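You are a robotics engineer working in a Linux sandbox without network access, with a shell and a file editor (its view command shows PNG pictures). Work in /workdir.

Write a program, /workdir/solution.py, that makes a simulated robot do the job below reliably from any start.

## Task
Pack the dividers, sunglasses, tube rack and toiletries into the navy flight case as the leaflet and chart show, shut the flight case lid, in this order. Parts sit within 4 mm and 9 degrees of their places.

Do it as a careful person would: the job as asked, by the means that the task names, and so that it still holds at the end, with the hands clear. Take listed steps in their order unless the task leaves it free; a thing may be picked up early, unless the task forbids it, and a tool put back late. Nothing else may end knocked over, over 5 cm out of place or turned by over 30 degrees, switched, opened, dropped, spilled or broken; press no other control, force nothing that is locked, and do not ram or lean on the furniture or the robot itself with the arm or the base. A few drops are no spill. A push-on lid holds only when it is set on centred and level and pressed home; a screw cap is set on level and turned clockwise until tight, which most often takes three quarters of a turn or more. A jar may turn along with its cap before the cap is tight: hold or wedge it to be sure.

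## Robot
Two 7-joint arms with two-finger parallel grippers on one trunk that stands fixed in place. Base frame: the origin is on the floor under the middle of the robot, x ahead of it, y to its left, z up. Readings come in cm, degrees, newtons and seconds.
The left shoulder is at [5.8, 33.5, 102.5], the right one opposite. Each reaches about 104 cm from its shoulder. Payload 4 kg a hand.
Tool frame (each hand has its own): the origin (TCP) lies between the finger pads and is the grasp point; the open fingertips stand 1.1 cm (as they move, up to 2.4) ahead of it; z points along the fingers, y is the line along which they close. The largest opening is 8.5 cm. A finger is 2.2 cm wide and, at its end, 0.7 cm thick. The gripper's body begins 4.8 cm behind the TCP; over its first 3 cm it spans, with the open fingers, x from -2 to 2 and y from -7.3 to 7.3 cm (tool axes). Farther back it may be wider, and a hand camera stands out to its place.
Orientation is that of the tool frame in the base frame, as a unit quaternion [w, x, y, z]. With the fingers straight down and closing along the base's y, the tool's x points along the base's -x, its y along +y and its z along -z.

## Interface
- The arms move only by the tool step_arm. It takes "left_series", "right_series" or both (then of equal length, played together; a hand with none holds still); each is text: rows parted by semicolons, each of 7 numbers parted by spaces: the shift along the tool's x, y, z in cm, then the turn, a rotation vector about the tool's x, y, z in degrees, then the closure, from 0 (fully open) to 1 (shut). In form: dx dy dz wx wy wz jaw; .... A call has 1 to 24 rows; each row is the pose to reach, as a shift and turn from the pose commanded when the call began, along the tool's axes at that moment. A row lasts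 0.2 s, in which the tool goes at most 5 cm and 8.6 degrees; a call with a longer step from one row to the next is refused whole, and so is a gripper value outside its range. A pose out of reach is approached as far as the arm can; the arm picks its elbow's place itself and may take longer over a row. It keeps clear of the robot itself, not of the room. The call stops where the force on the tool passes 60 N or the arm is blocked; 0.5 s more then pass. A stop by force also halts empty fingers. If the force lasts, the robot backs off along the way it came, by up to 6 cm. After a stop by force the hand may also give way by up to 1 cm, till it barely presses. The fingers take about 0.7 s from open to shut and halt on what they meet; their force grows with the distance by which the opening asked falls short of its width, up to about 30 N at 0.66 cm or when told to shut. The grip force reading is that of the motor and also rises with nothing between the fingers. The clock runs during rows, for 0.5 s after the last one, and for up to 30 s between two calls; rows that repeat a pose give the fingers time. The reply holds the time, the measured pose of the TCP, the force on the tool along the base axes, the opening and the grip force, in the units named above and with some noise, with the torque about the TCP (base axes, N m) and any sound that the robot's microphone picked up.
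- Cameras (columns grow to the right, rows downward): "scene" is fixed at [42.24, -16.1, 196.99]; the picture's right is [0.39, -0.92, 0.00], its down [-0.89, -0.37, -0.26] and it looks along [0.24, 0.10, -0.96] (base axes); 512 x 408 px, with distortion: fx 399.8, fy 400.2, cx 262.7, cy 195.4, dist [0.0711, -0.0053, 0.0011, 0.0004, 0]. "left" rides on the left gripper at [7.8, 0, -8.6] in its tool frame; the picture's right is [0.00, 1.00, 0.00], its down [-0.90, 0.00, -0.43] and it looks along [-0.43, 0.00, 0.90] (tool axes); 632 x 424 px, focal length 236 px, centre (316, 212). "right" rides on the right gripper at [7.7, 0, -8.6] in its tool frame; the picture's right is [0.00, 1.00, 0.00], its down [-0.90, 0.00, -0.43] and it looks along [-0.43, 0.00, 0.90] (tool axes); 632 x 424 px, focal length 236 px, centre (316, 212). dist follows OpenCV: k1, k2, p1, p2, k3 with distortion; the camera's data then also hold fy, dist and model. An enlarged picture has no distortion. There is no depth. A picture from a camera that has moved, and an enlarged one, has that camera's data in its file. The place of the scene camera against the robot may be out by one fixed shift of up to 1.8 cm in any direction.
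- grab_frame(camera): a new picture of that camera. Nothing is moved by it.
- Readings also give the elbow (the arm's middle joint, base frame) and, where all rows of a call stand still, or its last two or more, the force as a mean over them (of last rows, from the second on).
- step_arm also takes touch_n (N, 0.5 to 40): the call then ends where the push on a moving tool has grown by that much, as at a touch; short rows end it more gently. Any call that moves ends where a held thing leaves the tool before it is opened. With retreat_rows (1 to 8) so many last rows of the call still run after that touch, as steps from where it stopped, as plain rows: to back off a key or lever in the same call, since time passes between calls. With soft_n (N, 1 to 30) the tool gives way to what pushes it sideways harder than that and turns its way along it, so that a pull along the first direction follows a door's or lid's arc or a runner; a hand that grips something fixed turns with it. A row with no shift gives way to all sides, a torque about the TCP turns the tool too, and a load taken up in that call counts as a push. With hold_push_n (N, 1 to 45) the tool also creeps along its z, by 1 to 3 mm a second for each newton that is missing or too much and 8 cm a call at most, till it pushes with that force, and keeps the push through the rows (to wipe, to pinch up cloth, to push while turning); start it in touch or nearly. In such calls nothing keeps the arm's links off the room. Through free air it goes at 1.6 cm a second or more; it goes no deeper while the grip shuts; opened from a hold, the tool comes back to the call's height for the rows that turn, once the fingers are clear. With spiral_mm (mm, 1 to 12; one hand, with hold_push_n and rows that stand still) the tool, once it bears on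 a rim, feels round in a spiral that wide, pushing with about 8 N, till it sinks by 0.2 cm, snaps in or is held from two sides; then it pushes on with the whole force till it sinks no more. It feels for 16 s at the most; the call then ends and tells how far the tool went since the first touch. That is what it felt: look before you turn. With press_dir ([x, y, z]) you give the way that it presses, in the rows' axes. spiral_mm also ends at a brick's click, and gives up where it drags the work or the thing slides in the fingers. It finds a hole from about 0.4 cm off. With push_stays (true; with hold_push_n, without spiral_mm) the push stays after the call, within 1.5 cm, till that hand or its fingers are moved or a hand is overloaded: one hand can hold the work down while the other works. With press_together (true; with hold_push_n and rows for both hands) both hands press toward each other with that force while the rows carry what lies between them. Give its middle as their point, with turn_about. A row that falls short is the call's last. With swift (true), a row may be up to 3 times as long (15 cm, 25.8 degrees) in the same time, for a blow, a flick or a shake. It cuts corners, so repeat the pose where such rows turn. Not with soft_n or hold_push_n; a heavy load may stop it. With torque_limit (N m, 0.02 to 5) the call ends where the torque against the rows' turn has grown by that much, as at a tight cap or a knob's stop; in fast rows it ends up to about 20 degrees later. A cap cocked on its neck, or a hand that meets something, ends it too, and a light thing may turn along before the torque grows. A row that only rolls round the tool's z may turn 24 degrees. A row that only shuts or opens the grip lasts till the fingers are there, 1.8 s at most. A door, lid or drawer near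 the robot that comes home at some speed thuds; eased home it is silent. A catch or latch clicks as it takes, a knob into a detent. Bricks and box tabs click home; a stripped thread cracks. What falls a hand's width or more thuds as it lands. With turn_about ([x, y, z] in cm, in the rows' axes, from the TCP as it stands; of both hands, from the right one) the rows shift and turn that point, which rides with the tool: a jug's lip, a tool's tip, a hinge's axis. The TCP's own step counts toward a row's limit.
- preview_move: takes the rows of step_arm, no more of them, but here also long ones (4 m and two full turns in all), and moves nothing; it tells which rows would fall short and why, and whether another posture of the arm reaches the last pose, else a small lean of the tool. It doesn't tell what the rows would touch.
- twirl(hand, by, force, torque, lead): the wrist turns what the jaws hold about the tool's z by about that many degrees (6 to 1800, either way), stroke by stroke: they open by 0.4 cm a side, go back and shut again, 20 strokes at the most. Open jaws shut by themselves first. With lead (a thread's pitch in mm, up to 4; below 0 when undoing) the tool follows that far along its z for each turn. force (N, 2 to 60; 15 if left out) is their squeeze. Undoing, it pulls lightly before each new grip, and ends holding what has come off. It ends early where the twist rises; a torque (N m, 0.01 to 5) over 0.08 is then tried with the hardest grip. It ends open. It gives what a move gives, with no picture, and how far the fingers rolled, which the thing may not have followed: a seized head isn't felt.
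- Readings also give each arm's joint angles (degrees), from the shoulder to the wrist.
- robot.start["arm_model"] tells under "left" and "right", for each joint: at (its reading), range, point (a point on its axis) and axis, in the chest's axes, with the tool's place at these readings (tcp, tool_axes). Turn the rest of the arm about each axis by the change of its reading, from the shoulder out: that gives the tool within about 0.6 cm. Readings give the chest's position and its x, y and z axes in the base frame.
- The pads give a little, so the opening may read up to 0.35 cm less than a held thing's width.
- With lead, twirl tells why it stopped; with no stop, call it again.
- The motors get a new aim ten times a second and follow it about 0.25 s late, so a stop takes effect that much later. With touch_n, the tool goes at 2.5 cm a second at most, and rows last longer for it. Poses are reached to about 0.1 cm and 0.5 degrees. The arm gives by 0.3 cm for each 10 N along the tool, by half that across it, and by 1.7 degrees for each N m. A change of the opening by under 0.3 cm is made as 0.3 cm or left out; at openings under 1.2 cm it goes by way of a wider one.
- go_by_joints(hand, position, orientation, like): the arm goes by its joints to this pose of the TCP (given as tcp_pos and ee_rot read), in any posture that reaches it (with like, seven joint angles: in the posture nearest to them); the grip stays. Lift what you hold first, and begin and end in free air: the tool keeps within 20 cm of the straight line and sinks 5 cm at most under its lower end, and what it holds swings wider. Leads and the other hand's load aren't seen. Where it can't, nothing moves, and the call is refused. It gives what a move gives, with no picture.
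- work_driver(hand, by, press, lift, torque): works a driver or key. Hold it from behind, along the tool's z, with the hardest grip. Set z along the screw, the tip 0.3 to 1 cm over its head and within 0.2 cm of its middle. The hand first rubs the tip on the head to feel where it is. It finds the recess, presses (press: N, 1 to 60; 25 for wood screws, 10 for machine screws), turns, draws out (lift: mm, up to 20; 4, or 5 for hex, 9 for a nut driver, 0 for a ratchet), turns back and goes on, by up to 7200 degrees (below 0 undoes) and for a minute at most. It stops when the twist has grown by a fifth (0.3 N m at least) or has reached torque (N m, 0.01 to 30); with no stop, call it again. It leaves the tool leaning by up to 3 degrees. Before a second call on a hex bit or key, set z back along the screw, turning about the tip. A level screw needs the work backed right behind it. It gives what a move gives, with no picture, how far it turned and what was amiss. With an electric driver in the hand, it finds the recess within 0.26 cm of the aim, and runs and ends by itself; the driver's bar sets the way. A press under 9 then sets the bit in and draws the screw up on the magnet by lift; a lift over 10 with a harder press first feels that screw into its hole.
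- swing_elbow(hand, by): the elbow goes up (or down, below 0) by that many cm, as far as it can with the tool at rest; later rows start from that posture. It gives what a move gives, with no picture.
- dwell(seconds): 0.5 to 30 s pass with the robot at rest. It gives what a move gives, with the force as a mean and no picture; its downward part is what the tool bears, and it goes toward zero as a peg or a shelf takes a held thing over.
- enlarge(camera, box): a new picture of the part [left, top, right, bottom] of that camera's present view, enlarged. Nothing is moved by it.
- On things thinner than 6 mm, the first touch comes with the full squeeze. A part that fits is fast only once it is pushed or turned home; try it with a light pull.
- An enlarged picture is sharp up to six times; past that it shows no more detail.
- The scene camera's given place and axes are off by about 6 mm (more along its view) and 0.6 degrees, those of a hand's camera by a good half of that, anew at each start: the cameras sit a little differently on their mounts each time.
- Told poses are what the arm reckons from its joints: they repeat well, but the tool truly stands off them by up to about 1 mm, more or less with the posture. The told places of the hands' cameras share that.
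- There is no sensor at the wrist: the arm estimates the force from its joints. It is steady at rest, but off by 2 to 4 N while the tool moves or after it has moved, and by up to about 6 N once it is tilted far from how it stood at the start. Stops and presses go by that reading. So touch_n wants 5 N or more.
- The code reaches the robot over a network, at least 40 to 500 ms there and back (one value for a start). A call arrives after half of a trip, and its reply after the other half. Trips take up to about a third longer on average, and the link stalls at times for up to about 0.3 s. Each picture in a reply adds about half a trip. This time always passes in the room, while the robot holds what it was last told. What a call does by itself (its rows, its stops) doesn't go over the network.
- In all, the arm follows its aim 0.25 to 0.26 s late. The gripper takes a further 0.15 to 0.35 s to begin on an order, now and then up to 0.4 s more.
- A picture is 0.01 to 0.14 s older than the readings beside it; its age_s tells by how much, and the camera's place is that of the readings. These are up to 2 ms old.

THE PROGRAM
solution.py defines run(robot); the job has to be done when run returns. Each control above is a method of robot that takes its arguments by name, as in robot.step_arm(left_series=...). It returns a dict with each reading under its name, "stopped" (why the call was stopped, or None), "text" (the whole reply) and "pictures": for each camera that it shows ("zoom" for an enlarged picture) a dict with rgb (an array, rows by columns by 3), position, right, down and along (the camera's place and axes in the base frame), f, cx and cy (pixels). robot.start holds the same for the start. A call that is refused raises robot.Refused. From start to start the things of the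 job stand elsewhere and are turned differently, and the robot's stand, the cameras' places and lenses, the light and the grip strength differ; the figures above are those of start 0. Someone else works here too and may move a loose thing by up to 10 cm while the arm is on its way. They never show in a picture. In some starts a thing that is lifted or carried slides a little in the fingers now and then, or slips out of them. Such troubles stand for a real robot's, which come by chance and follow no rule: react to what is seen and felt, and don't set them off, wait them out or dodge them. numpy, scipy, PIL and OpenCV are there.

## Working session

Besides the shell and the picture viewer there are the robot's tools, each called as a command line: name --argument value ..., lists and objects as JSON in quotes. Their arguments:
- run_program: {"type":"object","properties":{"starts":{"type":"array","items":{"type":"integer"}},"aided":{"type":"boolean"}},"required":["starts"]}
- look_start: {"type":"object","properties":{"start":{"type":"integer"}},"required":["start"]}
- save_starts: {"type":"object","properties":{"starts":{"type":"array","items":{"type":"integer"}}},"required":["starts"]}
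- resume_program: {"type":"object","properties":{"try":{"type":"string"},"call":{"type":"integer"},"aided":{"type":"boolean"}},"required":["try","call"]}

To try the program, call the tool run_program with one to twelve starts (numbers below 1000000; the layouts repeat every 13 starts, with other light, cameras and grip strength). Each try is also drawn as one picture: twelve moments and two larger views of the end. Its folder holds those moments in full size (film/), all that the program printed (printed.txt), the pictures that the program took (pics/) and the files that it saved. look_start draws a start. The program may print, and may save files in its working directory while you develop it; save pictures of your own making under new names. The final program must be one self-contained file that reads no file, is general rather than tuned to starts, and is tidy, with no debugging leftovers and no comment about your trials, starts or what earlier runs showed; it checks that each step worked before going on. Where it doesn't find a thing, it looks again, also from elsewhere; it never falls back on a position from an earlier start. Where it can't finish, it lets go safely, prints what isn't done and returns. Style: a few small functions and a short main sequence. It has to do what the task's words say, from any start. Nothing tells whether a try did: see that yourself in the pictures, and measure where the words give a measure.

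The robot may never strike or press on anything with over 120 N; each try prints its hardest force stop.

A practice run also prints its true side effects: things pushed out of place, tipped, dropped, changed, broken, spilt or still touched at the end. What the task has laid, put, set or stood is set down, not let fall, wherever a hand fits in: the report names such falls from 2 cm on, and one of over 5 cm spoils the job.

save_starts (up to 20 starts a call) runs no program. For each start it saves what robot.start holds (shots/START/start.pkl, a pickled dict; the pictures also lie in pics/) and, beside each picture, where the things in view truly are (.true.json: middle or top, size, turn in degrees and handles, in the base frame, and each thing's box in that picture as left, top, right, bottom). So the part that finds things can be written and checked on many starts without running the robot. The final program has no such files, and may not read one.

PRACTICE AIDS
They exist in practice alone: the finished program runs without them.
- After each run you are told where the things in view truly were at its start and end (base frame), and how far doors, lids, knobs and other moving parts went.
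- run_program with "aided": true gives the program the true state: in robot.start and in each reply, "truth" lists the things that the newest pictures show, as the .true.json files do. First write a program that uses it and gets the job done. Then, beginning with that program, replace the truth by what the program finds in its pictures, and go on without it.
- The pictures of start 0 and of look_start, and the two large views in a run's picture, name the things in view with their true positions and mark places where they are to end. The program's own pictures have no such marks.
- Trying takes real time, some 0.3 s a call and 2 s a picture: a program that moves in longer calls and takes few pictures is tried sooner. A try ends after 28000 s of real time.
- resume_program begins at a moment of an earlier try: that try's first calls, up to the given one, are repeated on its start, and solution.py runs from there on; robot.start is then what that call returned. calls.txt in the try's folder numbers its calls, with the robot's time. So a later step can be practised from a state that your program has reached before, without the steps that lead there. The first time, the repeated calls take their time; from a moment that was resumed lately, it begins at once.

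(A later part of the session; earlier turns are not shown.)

```bash
cd /workdir/src; cat c_vision.py
```

```text
from b_shapes import *
# ---------------------------------------------------------------- seeing

SHADE_LOW, SHADE_STEP, SHADE_BINS = np.float32([-1.6, -1.7, -2.6]), np.float32([0.03, 0.05, 0.14]), (100, 58, 26)


def shades(rgb):
    """Red over green, blue over green and brightness, as logarithms."""
    return np.log(rgb + np.float32(8)) @ np.float32([[1, 0, 1 / 3], [-1, -1, 1 / 3], [0, 1, 1 / 3]])


@lru_cache(None)
def colour_table():
    """For each bin of shades, how likely each colour is."""
    grid = SHADE_LOW + SHADE_STEP * (np.indices(SHADE_BINS).reshape(3, -1).T + 0.5)
    odds = np.zeros((len(COLOURS), len(grid)), np.float32)
    if colour_odds() is None: return odds+0.5,odds+0.5
    for name, share, mean, cov in colour_odds():
        off = grid - mean
        odds[COLOURS.index(name)] += share * (1 + (off @ np.linalg.inv(cov) * off).sum(1) / 8) ** -5.5 / np.sqrt(np.linalg.det(cov))
    return (odds / (odds.sum(0) + 0.05)).T.copy(), odds / (odds + 1.0 + np.where(np.arange(len(COLOURS))[:, None] > 1, odds[:2].sum(0), 0))


class Placed:
    """Something whose pose is estimated, with its shape if it has one."""

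    def __init__(self, where=None, shape=None):
        self.pose, self.shape = where, shape

    @property
    def body(self):
        return moved(self.pose, self.shape.body)


class View:
    """A picture, with the tool's pose (stand) and the camera's mount that it was taken from."""

    def __init__(self, picture, stand, mount, hands):
        self.stand, self.mount, self.hands = stand, mount, hands
        self.f, self.middle = picture["f"], np.array([picture["cx"], picture["cy"]])
        self.rgb, self.size = cv2.GaussianBlur(picture["rgb"], (0, 0), 0.8), np.array(picture["rgb"].shape[1::-1])

    @property
    def camera(self):
        return self.stand.pose @ self.mount.pose

    def project(self, points):
        local = apply(inv(self.camera), points)
        return local[..., :2] / np.maximum(local[..., 2:], 0.1) * self.f + self.middle, local[..., 2]

    def rays(self, pixels):
        return np.c_[(pixels - self.middle) / self.f, np.ones(len(pixels))] @ self.camera[:3, :3].T

    def holds(self, pixels, border=3):
        return ((pixels > border) & (pixels < self.size - border)).all(-1)

    def bins(self, rgb):
        """The bins of these colours' shades, measured against the table top as this camera sees it."""
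        cells = ((shades(rgb) - self.mount.wood - SHADE_LOW) / SHADE_STEP).astype(np.int32)
        return np.ravel_multi_index(np.moveaxis(cells, -1, 0), SHADE_BINS, mode="clip")

    def open_depths(self, others):
        """For every fourth pixel, how far the view is clear of the hands and the other blocks."""
        pixels = np.indices(self.size // 4 + 1).transpose(1, 2, 0) * 4.0 + 2
        eye, rays = self.camera[:3, 3], np.array_split(self.rays(pixels.reshape(-1, 2)), 16)
        depths = [np.minimum(first_hit(eye, some, self.hands, 0.3), first_hit(eye, some, others)) for some in rays]
        return np.concatenate(depths).reshape(pixels.shape[:2])


def wood_shade(views):
    """The shade of the table top, which fills most of these views."""
    values = np.vstack([shades(view.rgb[::6, ::6]).reshape(-1, 3) for view in views])
    return np.median(values[(abs(values - [0.26, -0.42, 4.9]) < [0.2, 0.2, 0.7]).all(1)], axis=0)


def facing(views, thing):
    """The views that have some of the thing in them."""
    def has(view):
        pixel, depth = view.project(apply(thing.pose, thing.shape.centre))
        return depth > 0 and view.holds(pixel, -0.6 * thing.shape.radius * view.f / depth)
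    return [view for view in views if has(view)]


def showing(thing, view, others):
    """The thing's edge samples that a view should show, and which of them are silhouettes."""
    eye = view.camera[:3, 3]
    i, rim = thing.shape.seen_from(apply(inv(thing.pose), eye))
    points = apply(thing.pose, thing.shape.points[i])
    pixels, depth = view.project(points)
    shows = view.holds(pixels) & (depth > 2)
    shows[shows] = ((first_hit(eye, points[shows] - eye, view.hands, 0.1) > 1 - 0.3 / depth[shows])
                    & (first_hit(eye, points[shows] - eye, others) > 1 - 0.15 / depth[shows]))
    return i[shows], rim[shows]


def match_edges(thing, view, i, rim, reach):
    """For each edge sample, the plane through the eye and the picture's edge nearby, and how sure that edge is."""
    shape, axes = thing.shape, thing.pose[:3, :3]
    points = apply(thing.pose, shape.points[i])
    pixels, depth = view.project(points)
    lengthwise = unit(view.project(points + 0.02 * shape.ways[i] @ axes.T)[0] - pixels)
    across = lengthwise[:, ::-1] * [-1, 1]
    outward = view.project(points + 0.02 * (shape.n1[i] + shape.n2[i]) @ axes.T)[0] - pixels
    across *= np.where((across * outward).sum(1) < 0, -1, 1)[:, None]
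    spread = np.maximum(reach * view.f / depth, 1.2)[:, None]
    stride = np.maximum(spread / 6, 1)
    steps = np.arange(-14.0, 15.0) * stride
    line = pixels[:, None] + steps[..., None] * across[:, None]
    rgb = sum(cv2.remap(view.rgb, (line + k * lengthwise[:, None] - 0.5).astype(np.float32), None, cv2.INTER_LINEAR,
                        borderMode=cv2.BORDER_REPLICATE) / np.float32(3) for k in (-2, 0, 2))
    profile = np.log(rgb + 25)
    slope = np.linalg.norm(profile[:, 2:] - profile[:, :-2], axis=2)
    own = colour_table()[1][shape.colour[i, None], view.bins(rgb)]
    inside, outside = own[:, :-4], own[:, 4:]
    likeness = np.where(rim[:, None], inside * (1 - 0.6 * outside), np.maximum(inside, outside))
    peak = (slope[:, 1:-1] >= np.maximum(slope[:, 2:], slope[:, :-2])) & (abs(steps[:, 2:-2]) < 2 * spread)
    clear = np.clip(slope[:, 1:-1] / 0.2 - 0.15, 0, 1.5)
    score = peak * np.sqrt(clear) * (0.2 + likeness) * np.exp(-0.5 * (steps[:, 2:-2] / spread) ** 2)
    row, best = np.arange(len(i)), score.argmax(1)
    a, b, c = (slope[row, best + k] for k in range(3))
    shift = steps[row, best + 2] + stride[:, 0] * np.clip(0.5 * (a - c) / (a - 2 * b + c - 1e-9), -1, 1)
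    found = pixels + shift[:, None] * across
    normals = unit(np.cross(view.rays(found), view.rays(found + 10 * lengthwise)))
    sure = (score[row, best] > 0) * np.minimum(clear[row, best], 1) * (0.2 + 0.8 * likeness[row, best])
    return points, normals, sure, depth / view.f


def springs(placed, leeway, frame=None):
    """What holds a pose near its estimate, given its leeway along and about the axes of a frame (its own, or another)."""
    frame = placed.pose if frame is None else frame
    lever = np.eye(6)
    lever[:3, 3:] = np.radians(np.cross(np.eye(3), frame[:3, 3] - placed.pose[:3, 3])).T
    scaled = np.kron(np.eye(2), frame[:3, :3].T) @ lever / np.array(leeway, float)[:, None]
    return {placed: scaled.T @ scaled}


def fit(things, views, free, reaches, others):
    """Moves the poses in free (each with its springs) till the things' edges lie on the pictures'.

    Gives for each thing how well its edges are met, from 0 to 1, and how much edge was to be seen.
    """
    slots = {placed: np.arange(6 * k, 6 * k + 6) for k, placed in enumerate(free)}
    before = {placed: placed.pose for placed in free}
    stiffness = block_diag(*free.values())
    for round_, reach in enumerate(reaches):
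        if round_ % 3 == 0:
            blocks = {thing: np.concatenate([others] + [t.body for t in things if t is not thing]) for thing in things}
            sights = [(thing, view, *showing(thing, view, blocks[thing])) for thing in things for view in facing(views, thing)]
        met, terms = {thing: np.zeros(2) for thing in things}, []
        for thing, view, i, rim in (sight for sight in sights if len(sight[2]) > 3):
            points, normals, sure, pixel = match_edges(thing, view, i, rim, reach)
            miss = (normals * (points - view.camera[:3, 3])).sum(1)
            length, noise = thing.shape.length[i], np.hypot(0.03, 0.7 * pixel)
            met[thing] += length @ (sure * np.exp(-0.5 * (miss / (1.5 * noise)) ** 2)), length.sum()
            columns, slopes = [np.zeros(0, int)], [np.zeros((len(i), 0))]
            for placed, sign, frame in ((thing, 1, np.eye(4)), (view.stand, -1, np.eye(4)), (view.mount, -1, view.stand.pose)):
                if placed in slots:
                    n, arm = normals @ frame[:3, :3], apply(inv(frame), points) - placed.pose[:3, 3]
                    columns.append(slots[placed])
                    slopes.append(sign * np.c_[n, np.radians(np.cross(arm, n))])
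            terms.append((np.concatenate(columns), np.hstack(slopes), miss, sure * length / noise ** 2, noise))
        home, step = np.concatenate([offset(placed.pose, before[placed]) for placed in free]), np.zeros(len(stiffness))
        for width in (0.8, 0.5, 0.4, 0.3):
            hessian, pull = stiffness.copy(), stiffness @ home
            for columns, slopes, miss, weight, noise in terms:
                weighted = slopes.T * (weight / (1 + ((miss + slopes @ step[columns]) / np.maximum(width * reach, 0.6 * noise)) ** 2))
                hessian[np.ix_(columns, columns)] += weighted @ slopes
                pull[columns] -= weighted @ miss
            step = np.linalg.solve(hessian, pull)
        for placed, slot in slots.items():
            placed.pose = nudged(placed.pose, step[slot])
    return {thing: (good / (total + 3), total) for thing, (good, total) in met.items()}


class Votes:
    """For each cell of a box of space, how much of each colour the views show in line with it."""

    def __init__(self, views, low, high, step, others):
        self.low, self.step = np.array(low, float), step
        self.size = np.ceil((high - self.low) / step).astype(int)
        layer = self.low + step * np.indices((*self.size[:2], 1)).reshape(3, -1).T
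        depths, table = [view.open_depths(others) for view in views], colour_table()[0]
        self.shares = np.zeros((len(COLOURS), self.size[2], len(layer)), np.uint8)
        for z in range(self.size[2]):
            sums, count = np.zeros((len(layer), len(COLOURS)), np.float32), np.full((len(layer), 1), 0.7)
            for view, clear in zip(views, depths):
                pixels, depth = view.project(layer + z * step * UP)
                i = np.flatnonzero(view.holds(pixels) & (depth > 2))
                i = i[depth[i] < clear[tuple(pixels[i].astype(int).T // 4)] + step]
                sums[i] += table[view.bins(view.rgb[tuple(pixels[i].astype(int).T[::-1])])]
                count[i] += 1
            self.shares[:, z] = (100 * sums / count).T

    def floor(self, *colours):
        """Which cells of the lowest layer mostly show these colours."""
        return np.uint8(self.shares[[COLOURS.index(colour) for colour in colours], 0].sum(0).reshape(self.size[:2]) > 45)

    def places(self, cells):
        return self.low[:2] + self.step * np.reshape(cells, (-1, 2))

    def matches(self, shape, stances):
        """Each stance (a pose at x = y = 0) moved to the cells where it fits best, as (score, pose), best first."""
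        inside, around = shape.probes
        area, pad = self.size[0] * self.size[1], int(2 * shape.radius / self.step + 4) * self.size[1]
        shares = {colour: np.pad(self.shares[colour], ((0, 0), (pad, pad))).astype(np.int16) for colour in inside}
        anything = sum(shares.values()) ** 2 // 100
        shares = {colour: share ** 2 // 100 + anything for colour, share in shares.items()}

        def mean(volume, points):
            x, y, z = np.rint((points - self.low * UP) / self.step).astype(int).T
            keep = (z >= 0) & (z < self.size[2])
            total = np.zeros(area, np.int16)
            for start, level in zip(pad + x[keep] * self.size[1] + y[keep], z[keep]):
                total += volume[level, start:start + area]
            return total.astype(np.float32) / max(keep.sum(), 1)

        found = []
        for stance in stances:
            means = [mean(shares[colour], apply(stance, points)) for colour, points in inside.items()]
            score = (np.sqrt(means[0] * means[-1]) / 2 - mean(anything, apply(stance, around))).reshape(self.size[:2]) / 100
            for _ in range(4):
                x, y = np.unravel_index(score.argmax(), score.shape)
                found.append((score[x, y], shifted(stance, [*(self.low[:2] + self.step * np.array([x, y])), 0])))
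                near = int(2.5 / self.step)
                score[max(x - near, 0):x + near + 1, max(y - near, 0):y + near + 1] = -1
        return sorted(found, key=lambda match: -match[0])


def stances(shape, level, rolls, yaws):
    """The shape centred over the origin and resting at a level, rolled about its x and turned in every given way."""
    out = []
    for roll in rolls:
        rest = pose(axes=turn("x", roll)) @ pose(-shape.centre)
        rest = raised(rest, level - apply(rest, shape.corners)[:, 2].min())
        out += [pose(axes=turn("z", yaw)) @ rest for yaw in yaws]
    return out


def find_boards(votes):
    """The leaflet and the chart, as blocks that lean back from the long white edges at their feet."""
    white, pale = votes.floor("white"), cv2.dilate(votes.floor("white", "grey", "lining"), np.ones((4, 1)), anchor=(0, 0))
    edge = cv2.dilate(white & ~np.roll(white, 1, 0) & np.roll(votes.floor("wood", "shade"), 3, 0), np.ones((2, 1)), anchor=(0, 0))
    boards = [NOTHING]
    for _ in range(2):
        lines = cv2.HoughLinesP(edge, 1.5, np.radians(0.5), 40, minLineLength=22 / votes.step, maxLineGap=16 / votes.step)
        if lines is None:
            break
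        ends = max(lines.reshape(-1, 2, 2).tolist(), key=lambda ends: np.sum(cv2.line(0 * edge, *ends, 1, 2) & edge))
        columns, rows = np.transpose(ends)
        line = np.polyfit(columns, rows, 1)
        across = np.arange(edge.shape[1])
        breaks = across[pale[np.clip(np.polyval(line, across), 0, len(edge) - 1).astype(int), across] == 0]
        columns = [breaks[breaks < min(columns)].max(initial=0), breaks[breaks > max(columns)].min(initial=across[-1])]
        cells = np.c_[np.polyval(line, columns), columns]
        cv2.line(edge, *cells[:, ::-1].astype(int).tolist(), 0, 25)
        right, left = votes.places(cells)
        half = np.linalg.norm(left - right) / 2 + 1
        foot = pose([*(right + left) / 2, votes.low[2]], turn("z", -np.degrees(np.arctan(line[0]))) @ turn("y", 25))
        boards.append(moved(foot, block(0, 25, -half, half, 0, 35)))
    return np.concatenate(boards)


def find_tray(votes):
    """The low brown tray, as a block."""
    brown = cv2.morphologyEx(votes.floor("tray"), cv2.MORPH_OPEN, np.ones((7, 7)))
    patches = cv2.findContours(cv2.morphologyEx(brown, cv2.MORPH_CLOSE, np.ones((35, 35))), cv2.RETR_EXTERNAL, cv2.CHAIN_APPROX_NONE)[0]
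    if not patches:
        return NOTHING
    (x, y), sides, yaw = cv2.minAreaRect(np.float32(votes.places(max(patches, key=cv2.contourArea)[..., ::-1])))
    a, b = np.array(sides) / 2 + 0.3
    return moved(pose((x, y, votes.low[2]), turn("z", yaw)), block(-a, a, -b, b, -1, 0.45))
```

```bash
cd /workdir/src; cat d_parts.py e_arm.py
```

```text
from c_vision import *
# ---------------------------------------------------------------- the things to pack


class Part(Placed):
    """A thing to pack. Its place is given in its holder, the case or the rack; turns about its z by twin look alike."""

    def __init__(self, name, kind, shape, place, yaw=0.0, twin=360, holder="case"):
        super().__init__(None, shape)
        self.name, self.kind, self.twin, self.holder = name, kind, twin, holder
        self.place = pose(place, turn("z", yaw))

    def stances(self, level, fallen):
        """The ways in which it may rest on the table or on something low."""
        rolls = {"sunglasses": [0, 60, 90, 120, 180, 240, 270, 300], "divider": [0, 90], "rack": [0]}.get(self.kind, [0, 90] if fallen else [0])
        step = min(40 / self.shape.radius, 15)
        return [T for roll in rolls for rise in (0.1, 0.65) for T in stances(self.shape, level + rise, [roll], np.arange(0, 360 if roll else max(self.twin, 1), step))]


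def packing_list():
    """The parts in the leaflet's order, with their places as the chart shows them."""
    divider = divider_shape()
    parts = [Part("divider", "divider", divider, (x, 5.2, FLOOR), -90, 180) for x in SLOTS]
    parts += [Part(f"{colour} sunglasses", "sunglasses", sunglasses_shape(colour, roundness), (x, 5.2, FLOOR), -90)
              for colour, roundness, x in (("white", 0.8, 7.95), ("green", 0.98, 4.35), ("yellow", 0.665, 0.75))]
    parts.append(Part("tube rack", "rack", rack_shape(), (0, -8.1, FLOOR), 0, 180))
    tubes = {"sun cream": ("orange", "white", 8.7), "night cream": ("purple", "plum", 8.1),
             "foot cream": ("leaf", "moss", 8.7), "face wash": ("pink", "white", 8.1)}
    bottles = {"hand gel": ("blue", "white", 5.8, 0.9, 7.4), "perfume": ("black", "gold", 4.5, 1.2, 7.2),
               "lip balm": ("red", "red", 3.5, 1.2, 6.4), "eye drops": ("white", "teal", 4.12, 0.78, 6.0)}
    parts += [Part(name, "tube", tube_shape(*look), (*hole, RACK_FLOOR), 90, 180, "rack") for (name, look), hole in zip(tubes.items(), HOLES)]
    parts += [Part(name, "bottle", bottle_shape(*look), (*hole, RACK_FLOOR), 0, 0, "rack") for (name, look), hole in zip(bottles.items(), HOLES[4:])]
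    return parts + [Part("plug", "plug", plug_shape(), (-6.1, 0, FLOOR)),
                    Part("earplug pot", "pot", pot_shape("yellow", "yellow", 1.6, 3.0), (-6.1, 5.2, FLOOR), 0, 0),
                    Part("mint tin", "pot", pot_shape("steel", "mint", 2.0, 2.6), (-6.1, 10.4, FLOOR), 0, 0)]
RACK_FLOOR=0.0

COARSE, FINE = (0.7, 0.5, 0.3, 0.3, 0.2, 0.1), (0.25, 0.2, 0.15, 0.1, 0.1, 0.06)
LOOSE, FLAT = [1, 1, 0.3, 3, 3, 10], [2, 2, 2, 0.01, 0.01, 8]


def bodies(things):
    return np.concatenate([NOTHING] + [thing.body for thing in things if thing.pose is not None])


def best_fits(shape, matches, views, others, leeway, count, spread=1.0, frame=None):
    """Fits the shape to the edges from each of the best distinct matches; gives (quality, pose), best first."""
    def fitted(T, reaches):
        thing = Placed(T, shape)
        return fit([thing], views, springs(thing, leeway, frame), reaches, others)[thing][0], thing.pose

    def distinct(ranked, most):
        kept = []
        for score, T in ranked:
            if len(kept) < most and score >= 0.35 * ranked[0][0] and not any(alike(shape, T, other, 1.5 * spread, 25 * spread) for other in kept):
                kept.append(T)
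        return kept

    rough = sorted((fitted(T, COARSE[:3]) for T in distinct(matches, count)), key=lambda result: -result[0])
    return sorted((fitted(T, COARSE) for T in distinct(rough, 5)), key=lambda result: -result[0])


def alike(shape, T, other, distance, angle):
    return np.linalg.norm(apply(T, shape.centre) - apply(other, shape.centre)) < distance and apart(T, other)[1] < angle
from d_parts import *
# ---------------------------------------------------------------- the arms


def clearance(side, tool, width, obstacles, load=NOTHING):
    """The least gap between the obstacles and the hand with its forearm and load; -9 out of reach."""
    joints = posture(side, tool)
    if joints is None:
        return -9.0
    body = moved(tool, np.concatenate([hand_body(width), load]))
    return min(gaps(body, obstacles).min(), gaps(arm_chain(side, joints)[1], obstacles).min() - 0.7)


def lifted(side, tool, by):
    """The tool raised, and drawn in toward the shoulder as far as its reach demands."""
    tool = raised(tool, by)
    inward = unit((shoulder(side) - tool[:3, 3]) * [1, 1, 0])
    while stretch(side, tool) > 72.5:
        tool = shifted(tool, 0.25 * inward)
    return tool


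class Arm:
    """One arm with its camera. Its load is the part that it holds, and hold is that part's pose in the tool frame."""

    def __init__(self, robot, side, readings):
        self.robot, self.side, self.readings = robot, side, readings
        self.mount, self.bias = Placed(CAMERA), np.eye(4)
        self.opening, self.load, self.hold = JAWS, None, None

    def read(self, name):
        return np.array(self.readings[f"{self.side}_{name}"], float)

    def call(self, control, **arguments):
        reply = getattr(self.robot, control)(**arguments)
        self.readings.update(reply)
        return reply

    @property
    def tool(self):
        return self.bias @ pose(self.read("tcp_pos"), Rotation.from_quat(np.roll(self.read("ee_rot"), -1)).as_matrix())

    @property
    def width(self):
        return round(float(np.clip(self.read("width"), 0, JAWS)), 1)

    @property
    def cargo(self):
        """The load's body in the tool frame."""
        return moved(self.hold, self.load.shape.body) if self.load else NOTHING

    @property
    def body(self):
        return np.concatenate([moved(self.tool, hand_body(self.width)), arm_chain(self.side, self.read("joint angles"))[1]])

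    def play(self, poses, **options):
        """One call through these poses; tells whether it ran to its end."""
        steps = [offset(np.eye(4), inv(self.tool) @ T) for T in poses]
        rows = ";".join(" ".join(f"{value:.3f}" for value in (*step, 1 - self.opening / JAWS)) for step in steps)
        return not self.call("step_arm", **{f"{self.side}_series": rows}, **options)["stopped"]

    def move(self, target, stride=2.0, **options):
        """Goes straight to a pose; tells whether nothing stopped it."""
        while True:
            count = int(np.ceil(max(apart(self.tool, target) / [stride, min(3 * stride, 7)]) + 1e-6))
            ran = self.play(between(self.tool, target, count)[:24], **options)
            if count <= 24 or not ran:
                return ran

    def set_jaws(self, opening):
        self.opening = float(np.clip(opening, 0, JAWS))
        self.play([self.tool])

    def swing_gap(self, start, end, obstacles):
        """The least gap to the obstacles while the joints go from one posture to another."""
        body, least = np.concatenate([hand_body(self.width), self.cargo]), 3.0
        for joints in np.linspace(start, end, 2 + int(abs(end - start) @ [1.2, 1.2, 1, 1, 0.6, 0.6, 0.2] / 3))[::-1]:
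            tool, forearm = arm_chain(self.side, joints)
            least = min(least, gaps(np.concatenate([moved(tool, body), forearm]), obstacles).min())
            if least < 0:
                break
        return least

    def routes(self, target, obstacles, waypoints):
        """Lists of postures that lead to a tool pose clear of the obstacles, shortest first."""
        start, end = self.read("joint angles"), posture(self.side, target)
        if end is None:
            raise Trouble(f"the {self.side} arm cannot reach there")
        wanted = min(1.5, 0.7 * self.swing_gap(start, start, obstacles), 0.7 * self.swing_gap(end, end, obstacles))
        firsts, lasts = ([lifted(self.side, T, 5), lifted(self.side, T, 12), T @ pose(-10 * UP), shifted(T, (-12, 0, 4))] for T in (self.tool, target))
        choices = [[None] + [posture(self.side, T) for T in poses] for poses in (firsts, waypoints, lasts)]
        routes = {tuple(tuple(q) for q in (start, *vias, end) if q is not None) for vias in itertools.product(*choices)}
        clear = lru_cache(None)(lambda a, b: self.swing_gap(np.array(a), np.array(b), obstacles) >= wanted)
        self.why=(wanted,self.swing_gap(start, start, obstacles),self.swing_gap(end, end, obstacles))
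        for route in sorted(routes, key=lambda route: (abs(np.diff(route, axis=0)).max(1) + 25).sum()):
            if all(clear(a, b) for a, b in zip(route, route[1:])):
                yield np.array(route)

    def travel(self, target, obstacles, waypoints):
        """Goes by the joints to a tool pose in free air."""
        self.bias = np.eye(4)
        for attempt in range(4):
            route = next(itertools.islice(self.routes(target, obstacles, waypoints), attempt, None), None)
            if route is None:
                break
            legs = [q for a, b in zip(route, route[1:]) for q in np.linspace(a, b, 2 + int(abs(b - a).max() / 60))[1:]]
            try:
                for k, joints in enumerate(legs, 1):
                    T = target if k == len(legs) else arm_chain(self.side, joints)[0]
                    orientation = np.roll(Rotation.from_matrix(T[:3, :3]).as_quat(), 1)
                    reply = self.call("go_by_joints", hand=self.side, position=T[:3, 3].tolist(), orientation=orientation.tolist(), like=joints.tolist())
                    if reply["stopped"]:
                        raise Trouble(f"the {self.side} arm was stopped on its way: {reply['stopped']}")
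                return
            except self.robot.Refused as e:
                note('refused',e)
                continue
        raise Trouble(f"the {self.side} arm finds no clear way {self.why}")

    def pictures(self, boxes, others):
        """Views of these parts of the camera's field, all from one stand."""
        stand, hands = Placed(self.tool), np.concatenate([self.body[:12], others])
        shots = [self.call("enlarge", camera=self.side, box=[float(edge) for edge in box])["pictures"]["zoom"] for box in boxes]
        return [View(shot, stand, self.mount, hands) for shot in shots]

    def frame(self, points):
        """The part of the camera's field that holds these points."""
        local = apply(inv(self.tool @ self.mount.pose), points)
        pixels = np.clip(local[:, :2] / np.maximum(local[:, 2:], 1) * FOCAL + FIELD / 2, 0, FIELD)
        half = FIELD / 2 * np.clip(((np.ptp(pixels, axis=0) + 16) / FIELD).max(), 1 / 6, 1)
        middle = np.clip((pixels.min(0) + pixels.max(0)) / 2, half, FIELD - half)
        return np.r_[middle - half, middle + half]
FOCAL, FIELD = 236.0, np.array([632.0, 424.0])
def note(*a): print(*[np.round(x,2) if isinstance(x,(np.ndarray,float,np.floating)) else x for x in a],flush=True)
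```

```bash
cd /workdir/src; cat f_plan.py g_bench.py
```

```text
from e_arm import *
# ---------------------------------------------------------------- planning

NEVER = float("inf")


class Grip:
    """A way to hold a part: the tool's pose in the part's frame, the width there, and how poor a hold it is."""

    def __init__(self, tool, width, cost=0.0):
        self.tool, self.width, self.cost = tool, width, cost
        self.point = apply(tool, (fingertip(width) - 0.9) * UP)


def grips(part):
    """Each spot is (cost, middle of the pads' contact, turn of a hand that comes from above and closes along y, width)."""
    top, plain, sideways = part.shape.corners[:, 2].max(), np.eye(3), turn("z", 90)
    lying = [turn("x", 90), turn("x", -90)]
    if part.kind == "divider":
        spots = [(0, (0, 0, 2.0), plain, 1.1)] + [(0.8, (x, 0, 2.4), plain, 1.1) for x in (3, -3)]
        spots += [(1, (x, 0.4 * axes[1, 2], 1.5), axes, 3.0) for x in (0, 4, -4) for axes in lying]
    elif part.kind == "sunglasses":
        spots = [(0.3 * abs(x), (x, -0.025, z), plain, 2.05) for x, z in ((0, 3.8), (3.2, 3.8), (-3.2, 3.2))]
        spots += [(1, (x, y, 2.5), axes, 5.0) for x in (3.39, -3.39) for y, axes in zip((-0.5, 0.0), lying)]
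    elif part.kind == "rack":
        spots = [(0, (0, 0, 3.0), plain, 0.72), (0.4, (0, 0, 3.5), plain, 0.72)]
    elif part.kind == "tube":
        spots = [(0, (0, 0, top - 1.6), plain, 1.2), (1.0, (0, 0, top - 3.6), sideways, 2.9), (2.5, (0, 0, 1.2), sideways, 2.4)]
    elif part.kind == "bottle":
        radius, neck = part.shape.body[1, 4, 0], 2 * part.shape.body[0, 4, 2]
        spots = [(0, (0, 0, top - 1.2), plain, 2 * radius)] if radius == 1.2 else [(0, (0, 0, neck - 1.3), plain, 2.4), (0.5, (0, 0, top - 0.6), plain, 2 * radius)]
    else:
        x, y = 2 * part.shape.corners[:, :2].max(0)
        sides = [(plain, y)] + [(sideways, x)] * (part.kind == "plug")
        spots = [(cost, (0, 0, top + 0.9 - bite), axes, width) for cost, bite in ((0, 1.6), (0.3, 1.1), (0.9, 0.7)) for axes, width in sides]
    tilts = (0, 8, 16, 25, 35, 45, 55, 65, 75, 85) if top > 3.7 or part.kind == "divider" else (0, 8, 16, 25, 35, 45)
    return [Grip(pose(point, axes @ tool_axes(tilt, 0, roll)) @ pose((0.9 - fingertip(width)) * UP), round(width, 2), cost)
            for cost, point, axes, width in spots for tilt in sorted({*tilts, *(-t for t in tilts)})
            for roll in ((0, 180) if part.twin == 360 else (0,))]


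def twins(part, T):
    return np.array([T @ pose(axes=turn("z", yaw)) for yaw in range(0, 360, part.twin or 12)])


def strain(side, tools):
    """How awkward tool poses are for an arm."""
    tilt, length = np.degrees(np.arccos(np.clip(-tools[..., 2, 2], -1, 1))), stretch(side, tools)
    return np.where((length < 73.1) & (tilt < 105), (tilt / 50) ** 2 + 0.4 * np.maximum(length - 71, 0), NEVER)


def cheapest(candidates, examine, bound=NEVER):
    """Of candidates (least cost, item) the cheapest, where examine(item, budget) gives (further cost, result)."""
    best = None
    for cost, item in sorted((candidate for candidate in candidates if candidate[0] < bound), key=lambda candidate: candidate[0]):
        if cost >= bound - 0.02:
            break
        further, result = examine(item, bound - cost)
        if cost + further < bound:
            bound, best = cost + further, result
    return (NEVER if best is None else bound), best


def pick_poses(side, part, T, grip):
    """(cost, tool pose) for taking a part from a pose. A long part may be taken askew: it turns to suit the pads."""
    point, yields = apply(T, grip.point), [(0.0, np.eye(3))]
    if part.kind in ("divider", "sunglasses"):
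        upright = grip.width < 2.5
        leans = (0, 6, 12, 18, 24, 30, 36) if upright else (0, 5, 10, 15, 20)
        yields = [(abs(lean) / (8 if upright else 3) + abs(yaw) / 8, turn("z", yaw) @ T[:3, :3] @ turn("x", lean) @ T[:3, :3].T)
                  for lean in {*leans, *(-a for a in leans)} for yaw in ((0,) if upright else (0, 12, -12, 24, -24))]
    elif part.kind == "tube" and grip.width < 2:
        yields = [(abs(yaw) / 15, turn("z", yaw)) for yaw in (0, 15, -15, 30, -30)]
    tools = np.array([turned @ grip.tool for turned in twins(part, T)])
    point = np.array([apply(turned, grip.point) for turned in twins(part, T)])
    out = []
    for cost, axes in yields:
        askew = tools.copy()
        askew[:, :3, :3], askew[:, :3, 3] = axes @ tools[:, :3, :3], point + (tools[:, :3, 3] - point) @ axes.T
        out += [(cost + extra, tool) for extra, tool in zip(strain(side, askew), askew) if extra < NEVER]
    return out


def pick_gap(side, part, T, grip, tool, obstacles):
    """(cost, (tool pose, opening)) for the way in along the fingers and the first lift."""
    gap = min(clearance(side, tool, grip.width, obstacles), 1.2)
    if gap < 0.1 or posture(side, lifted(side, tool, 3)) is None or clearance(side, tool @ pose(-STAND_OFF * UP), JAWS, obstacles) < -1:
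        return NEVER, None
    own, options = moved(T, part.shape.body), []
    for opening in {round(min(grip.width + extra, JAWS), 1) for extra in (0.9, 1.5, 2.3, 3.5)}:
        hands = np.concatenate([moved(tool @ pose(-back * UP), hand_body(opening)) for back in (0, 2, 4.5, STAND_OFF)])
        options.append((min(gaps(hands, obstacles).min(), gaps(hands, own).min() + 0.3, gap) - 0.01 * opening, opening))
    gap, opening = max(options)
    return (2.5 * (1.2 - gap) ** 2 if gap > 0.1 else NEVER), (tool, opening)
STAND_OFF=7.0


def put_poses(side, part, T, grip, packing):
    """(cost, tool pose) for setting a part down at a pose. In the case it may lean a little, or be let go just short."""
    eases = [(0.0, np.eye(4))]
    if packing and part.kind in ("divider", "sunglasses"):
        eases += [(2 + abs(lean) / 2, pose(UP) @ pose(axes=turn("x", lean)) @ pose(-UP)) for a in ((2,) if part.kind == "divider" else (3, 6)) for lean in (a, -a)]
    if packing:
        shorts = {"sunglasses": (0.4, 0.8, 1.2), "plug": (0.3, 0.6), "pot": (0.3, 0.6)}.get(part.kind, ())
        eases += [(cost + 1.5 * short, raised(ease, short)) for cost, ease in eases for short in shorts]
    tools = np.array([turned @ ease @ grip.tool for _, ease in eases for turned in twins(part, T)])
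    costs = np.repeat([cost for cost, _ in eases], len(tools) // len(eases)) + strain(side, tools)
    return [(cost, tool) for cost, tool in zip(costs, tools) if cost < NEVER]


def put_gap(side, grip, tool, obstacles, entry):
    """(cost, tool pose) for the way down from the height of entry, and out again with the jaws eased."""
    opening = round(grip.width + 0.5, 1)
    gap = clearance(side, tool, opening, obstacles)
    if gap > -0.4:
        gap = min(gap, clearance(side, raised(tool, entry + 0.4), opening, obstacles), clearance(side, lifted(side, tool, entry + 3), opening, obstacles))
    return (4 * max(0.7 - gap, 0) ** 2 if gap > -0.4 else NEVER), tool


class Planner:
    """Works out how the hands can bring one part from where it is to its place."""

    def __init__(self, part, goal, obstacles, spots):
        self.part, self.goal, self.obstacles, self.spots = part, goal, obstacles, spots
        self.grips = grips(part)

    @lru_cache(None)
    def poses(self, side, grip, at, taking):
        T = self.part.pose if at == "here" else self.goal if at == "goal" else self.stages[at]
        options = pick_poses(side, self.part, T, grip) if taking else put_poses(side, self.part, T, grip, at == "goal")
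        return T, options, min([cost for cost, _ in options], default=NEVER)

    @lru_cache(None)
    def take(self, side, grip, at):
        """(cost, (tool pose, opening)) for taking the part."""
        T, options, _ = self.poses(side, grip, at, True)
        return cheapest(options, lambda tool, _: pick_gap(side, self.part, T, grip, tool, self.obstacles[side]))

    @lru_cache(None)
    def put(self, side, grip, at):
        """(cost, tool pose) for setting the part down."""
        entry = ENTRY[self.part.kind] if at == "goal" else 0.5
        return cheapest(self.poses(side, grip, at, False)[1], lambda tool, _: put_gap(side, grip, tool, self.obstacles[side], entry))

    @lru_cache(None)
    def carry(self, start, end, bound=NEVER):
        """(cost, (side, grip)) for bringing the part from one resting place to another in a single hold."""
        def least(side, grip):
            return self.poses(side, grip, start, True)[2] + self.poses(side, grip, end, False)[2]

        def examine(item, budget):
            cost = self.put(*item, end)[0]
            return (cost + self.take(*item, start)[0] if cost < NEVER else cost) - least(*item), item
        return cheapest([(grip.cost + least(side, grip), (side, grip)) for side in SIDES for grip in self.grips], examine, bound)

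    @cached_property
    def stages(self):
        """Upright poses on the bare table from which the part can be taken afresh."""
        yaws = np.arange(0, self.part.twin or 1, 45)
        return [pose(spot, turn("z", yaw)) for spot in self.spots for yaw in yaws]

    def stage(self, first_leg):
        """(cost, stage) for going by way of the table, where first_leg(stage) is the cost of getting there."""
        best = NEVER, None
        for at in range(len(self.stages)):
            cost = first_leg(at)
            if cost < best[0] - DETOUR:
                best = min(best, (cost + self.carry(at, "goal", 12)[0] + DETOUR, at), key=lambda option: option[0])
            if best[0] < DETOUR + 6 + 0.5 * at:
                break
        return best

    def deliver(self, side, grip):
        """(cost, where to set the part down) from a hold."""
        direct = self.put(side, grip, "goal")[0], "goal"
        return direct if direct[0] < DETOUR + 2 else min(direct, self.stage(lambda at: self.put(side, grip, at)[0]), key=lambda option: option[0])

    def hand_over(self, side, grip):
        """(cost, (the other hand's grip, the part's pose in the air)) for passing the part on."""
        other, giver = OTHER[side], moved(grip.tool, hand_body(round(min(grip.width + 1.2, JAWS), 1)))

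        def examine(taken, budget):
            gap = min(gaps(moved(taken.tool @ pose(-back * UP), hand_body(round(taken.width + 2.3, 1))), giver).min() for back in (0, 3, 7))
            if gap < 0.8:
                return NEVER, None
            cost, meeting = cheapest(zip(strain(side, MEETINGS @ grip.tool) + strain(other, MEETINGS @ taken.tool), MEETINGS), lambda T, _: meet(T, taken))
            return (NEVER, None) if meeting is None else (max(2 - gap, 0) + 0.3 * cost + self.deliver(other, taken)[0], (taken, meeting))

        def meet(T, taken):
            joints = posture(side, T @ grip.tool)
            if joints is None or clearance(side, T @ grip.tool, grip.width, self.obstacles[None]) < 2:
                return NEVER, None
            obstacles = np.concatenate([self.obstacles[None], arm_chain(side, joints)[1]])
            return (0 if min(clearance(other, T @ taken.tool @ pose(-back * UP), JAWS, obstacles) for back in (0, STAND_OFF)) > 2 else NEVER), T

        options = [(taken.cost + min(self.poses(other, taken, "goal", False)[2], DETOUR), taken) for taken in self.grips if taken.width < 2.5]
        return cheapest(options, examine)

    def first_hold(self):
        """The hand and the grip to begin with."""
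        cost, hold = self.carry("here", "goal")
        if cost > DETOUR + 4:
            staged, at = self.stage(lambda at: self.carry("here", at, 16)[0])
            hold = self.carry("here", at, 16)[1] if staged < cost else hold
        if hold is None and self.part.kind in ("divider", "sunglasses"):
            takes = sorted(((self.take(side, grip, "here")[0] + grip.cost, side, grip) for side in SIDES for grip in self.grips), key=lambda take: take[0])
            hold = next(((side, grip) for cost, side, grip in takes if cost < NEVER and self.hand_over(side, grip)[1]), None)
        if hold is None:
            raise Trouble(f"no hand can take the {self.part.name}")
        return hold
DETOUR=4.0
OTHER={'left':'right','right':'left'}
ENTRY={'divider':3.4,'sunglasses':3.4,'rack':3.4,'tube':1.5,'bottle':1.5,'plug':.9,'pot':.9}
MEETINGS=np.array([pose((58,y,100),turn('z',yaw)@turn('x',roll)) for y in (0,12,-12) for yaw in range(0,360,30) for roll in range(0,360,30)])
from f_plan import *
import time
# ---------------------------------------------------------------- the work place

STATIONS = [(50, 8, 102, 30, 0, 0), (60, 18, 102, 10, 0, 80), (72, 30, 106, 28, -10, -20), (66, 46, 100, 35, -70, -80), (50, 38, 102, 30, 0, 0)]
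TILES = [(0, 0, 316, 212), (316, 0, 632, 212), (0, 190, 316, 402), (316, 190, 632, 402)]
WELL_SEEN = {"divider": 0.45, "sunglasses": 0.5, "rack": 0.6, "tube": 0.35, "bottle": 0.45, "plug": 0.3, "pot": 0.33}


def station(side, x, y, z, tilt, heading, roll):
    """A tool pose given for the left arm, mirrored for the right one."""
    s = SIDES[side]
    return pose((x, s * y, z), tool_axes(tilt, s * heading, s * roll))


class Bench:
    """The robot's arms and all that is known of the table."""

    def __init__(self, robot):
        readings = dict(robot.start)
        self.arms = {side: Arm(robot, side, readings) for side in SIDES}
        self.case, self.lid = Placed(None, case_shape()), Placed(None, lid_shape())
        self.parts, self.packed = packing_list(), []
        self.walls = np.concatenate([block(40, 150, -99, 99, 0, 90), block(79, 150, -99, 99, 0, 100)])
        self.boards, self.bare = NOTHING, np.zeros((0, 3))

    @property
    def level(self):
        return self.case.pose[2, 3]

    def holder(self, part):
        return self.case if part.holder == "case" else next(other for other in self.parts if other.kind == "rack")

    def goal(self, part):
        return self.holder(part).pose @ part.place

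    def things(self, *without):
        return np.concatenate([self.boards, bodies([thing for thing in [self.case, self.lid] + self.parts if thing not in without])])

    def obstacles(self, arm, *without):
        return np.concatenate([self.walls, self.things(arm.load, *without), self.arms[OTHER[arm.side]].body])

    def rest(self, side):
        """Where an idle hand waits, with its camera on the case."""
        y = 0 if self.case.pose is None else np.clip(self.case.pose[1, 3], -10, 10)
        return shifted(station(side, 46, 32, 102, 55, -50, -50), [0, y, 0])

    def travel(self, arm, target):
        waypoints = [station(arm.side, 55, y, 104, 25, 0, 0) for y in (30, 5)]
        arm.travel(target, self.obstacles(arm), waypoints)

    def park(self, arm):
        if apart(arm.tool, self.rest(arm.side))[0] > 2:
            self.travel(arm, self.rest(arm.side))
        if arm.opening and not arm.load:
            arm.set_jaws(0)

    def look(self, points):
        """A close view of these points from each camera that has them before it."""
        views = []
        for side, arm in self.arms.items():
            local = apply(inv(arm.tool @ arm.mount.pose), points.mean(0))
            if (abs(local[:2]) * FOCAL < local[2] * FIELD / 2).all():
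                views += arm.pictures([arm.frame(points)], self.arms[OTHER[side]].body)
        return views

    def tour(self):
        """Views of the whole table, taken by each empty hand in turn."""
        views = []
        for side, arm in self.arms.items():
            self.park(self.arms[OTHER[side]])
            arm.set_jaws(0)
            own = []
            for place in STATIONS:
                self.travel(arm, station(side, *place))
                own += arm.pictures(TILES, self.arms[OTHER[side]].body)
            arm.mount.wood = wood_shade(own)
            self.park(arm)
            views += own + arm.pictures(TILES[:2] + [(200, 70, 432, 226)], self.arms[OTHER[side]].body)
        return views

    def find_case(self, views):
        """Finds the case with its open lid, and by it how the cameras sit on the hands."""
        votes = Votes(views, (40, -50, 66), (105, 50, 106), 1.2, NOTHING)
        matches = votes.matches(open_case_shape(), [pose((0, 0, z), turn("z", yaw)) for z in np.arange(68, 80, 1.2) for yaw in range(-60, 61, 6)])
        results = []
        for _, T in matches[:3]:
            self.case.pose = T
            seen = fit([self.case], views[::2] + views[1::4], springs(self.case, FLAT), (1.5, 1.2, 1.0, 0.7, 0.5, 0.3), NOTHING)
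            results.append((seen[self.case][0], self.case.pose))
        self.case.pose = max(results, key=lambda result: result[0])[1]
        quality = self.refine([], views)[self.case][0]
        note('case',quality,self.case.pose[:3,3],[round(float(r[0]),2) for r in results])
        if quality < 0.4:
            raise Trouble("the open case is not to be seen")

    def refine(self, parts, views):
        """Fits the case, these parts and the cameras' places to all the views together."""
        free = springs(self.case, FLAT)
        for arm in self.arms.values():
            free |= springs(arm.mount, [0.35] * 3 + [0.4] * 3)
        for view in views:
            free |= springs(view.stand, [0.04] * 3 + [0.05] * 3)
        for part in parts:
            free |= springs(part, LOOSE)
        seen = fit([self.case] + parts, views, free, (0.5, 0.4, 0.3, 0.2, 0.1, 0.1), self.things(self.case, *parts))
        self.lid.pose = lid_pose(self.case.pose, LID_OPEN)
        return seen

    def find_parts(self, views, fallen):
        """Searches the views for the parts whose poses are not known."""
        lost = [part for part in self.parts if part.pose is None]
        votes = Votes(views, (44, -62, self.level + 0.2), (104, 58, self.level + 9.5), 0.4, self.things())
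        found = []
        for shape, part in {part.shape: part for part in lost}.items():
            matches = votes.matches(shape, part.stances(self.level, fallen))
            fits = best_fits(shape, matches, views, self.things(), LOOSE, 16 if shape.radius > 7 else 8)
            found += [(quality - WELL_SEEN[part.kind], shape, T) for quality, T in fits]
        for margin, shape, T in sorted(found, key=lambda result: -result[0]):
            part = next((part for part in lost if part.shape is shape and part.pose is None), None)
            if part and margin > 0 and gaps(moved(T, shape.body), self.things()).min() > -0.8:
                part.pose = T
                note('  found',part.name,margin+WELL_SEEN[part.kind],apply(T,shape.centre))

    def floor_votes(self, views):
        return Votes(views, (44, -66, self.level + 0.2), (112, 66, self.level + 0.5), 0.4, self.things())

    def map_table(self, views):
        """Notes what else the hands have to keep clear of, and where the table is bare."""
        votes = self.floor_votes(views)
        self.walls = np.concatenate([block(0, 150, -99, 99, 0, self.level), block(0, 150, -99, -61, 0, self.level + 15), find_tray(votes)])
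        room = cv2.distanceTransform(np.pad(cv2.medianBlur(votes.floor("wood", "shade"), 5), 1), cv2.DIST_L2, 5)[1:-1, 1:-1] * votes.step
        self.bare = np.c_[votes.places(np.argwhere(room > 0)), room[room > 0]][::7]

    def survey(self):
        """Looks the table over and brings all poses up to date."""
        views, first = self.tour(), self.case.pose is None
        if getattr(self,'keep',None): self.keep(views)
        if first:
            self.find_case(views)
            self.boards = find_boards(self.floor_votes(views))
        for part in self.parts:
            if part.pose is not None and part not in self.packed:
                if fit([part], views, springs(part, LOOSE), COARSE[2:], self.things(part))[part][0] < WELL_SEEN[part.kind]:
                    part.pose = None
        self.find_parts(views, not first)
        self.refine([part for part in self.parts if part.pose is not None and part not in self.packed], views)
        if any(part.pose is None for part in self.parts):
            self.find_parts(views, True)
        self.map_table(views)
        note('missing',[p.name for p in self.parts if p.pose is None],'case',self.case.pose[:3,3],*[offset(CAMERA,a.mount.pose).round(2) for a in self.arms.values()])

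    def spots(self, part):
        """Places on the bare table with room for a part, the handiest first."""
        room = np.minimum(self.bare[:, 2], 4 + part.shape.radius)
        worth = room - 0.12 * np.hypot(2 * (self.bare[:, 0] - 64), self.bare[:, 1] - self.case.pose[1, 3])
        spots, others = [], self.things(part)
        for x, y, room in self.bare[np.argsort(-worth)]:
            spot = np.array([x, y, self.level])
            if room > np.linalg.norm(part.shape.corners[:, :2], axis=1).max() + 0.5 and all(np.linalg.norm(spot - other) > 8 for other in spots):
                if gaps(moved(pose(spot), drum(part.shape.radius, 0, 5)), others).min() > 0.5:
                    spots.append(spot)
            if len(spots) == 5:
                break
        return spots

    def planner(self, part):
        fixed = np.concatenate([self.walls, self.things(part)])
        obstacles = {side: np.concatenate([fixed, moved(self.rest(OTHER[side]), hand_body(0.0))]) for side in SIDES}
        return Planner(part, self.goal(part), obstacles | {None: fixed}, self.spots(part))
```

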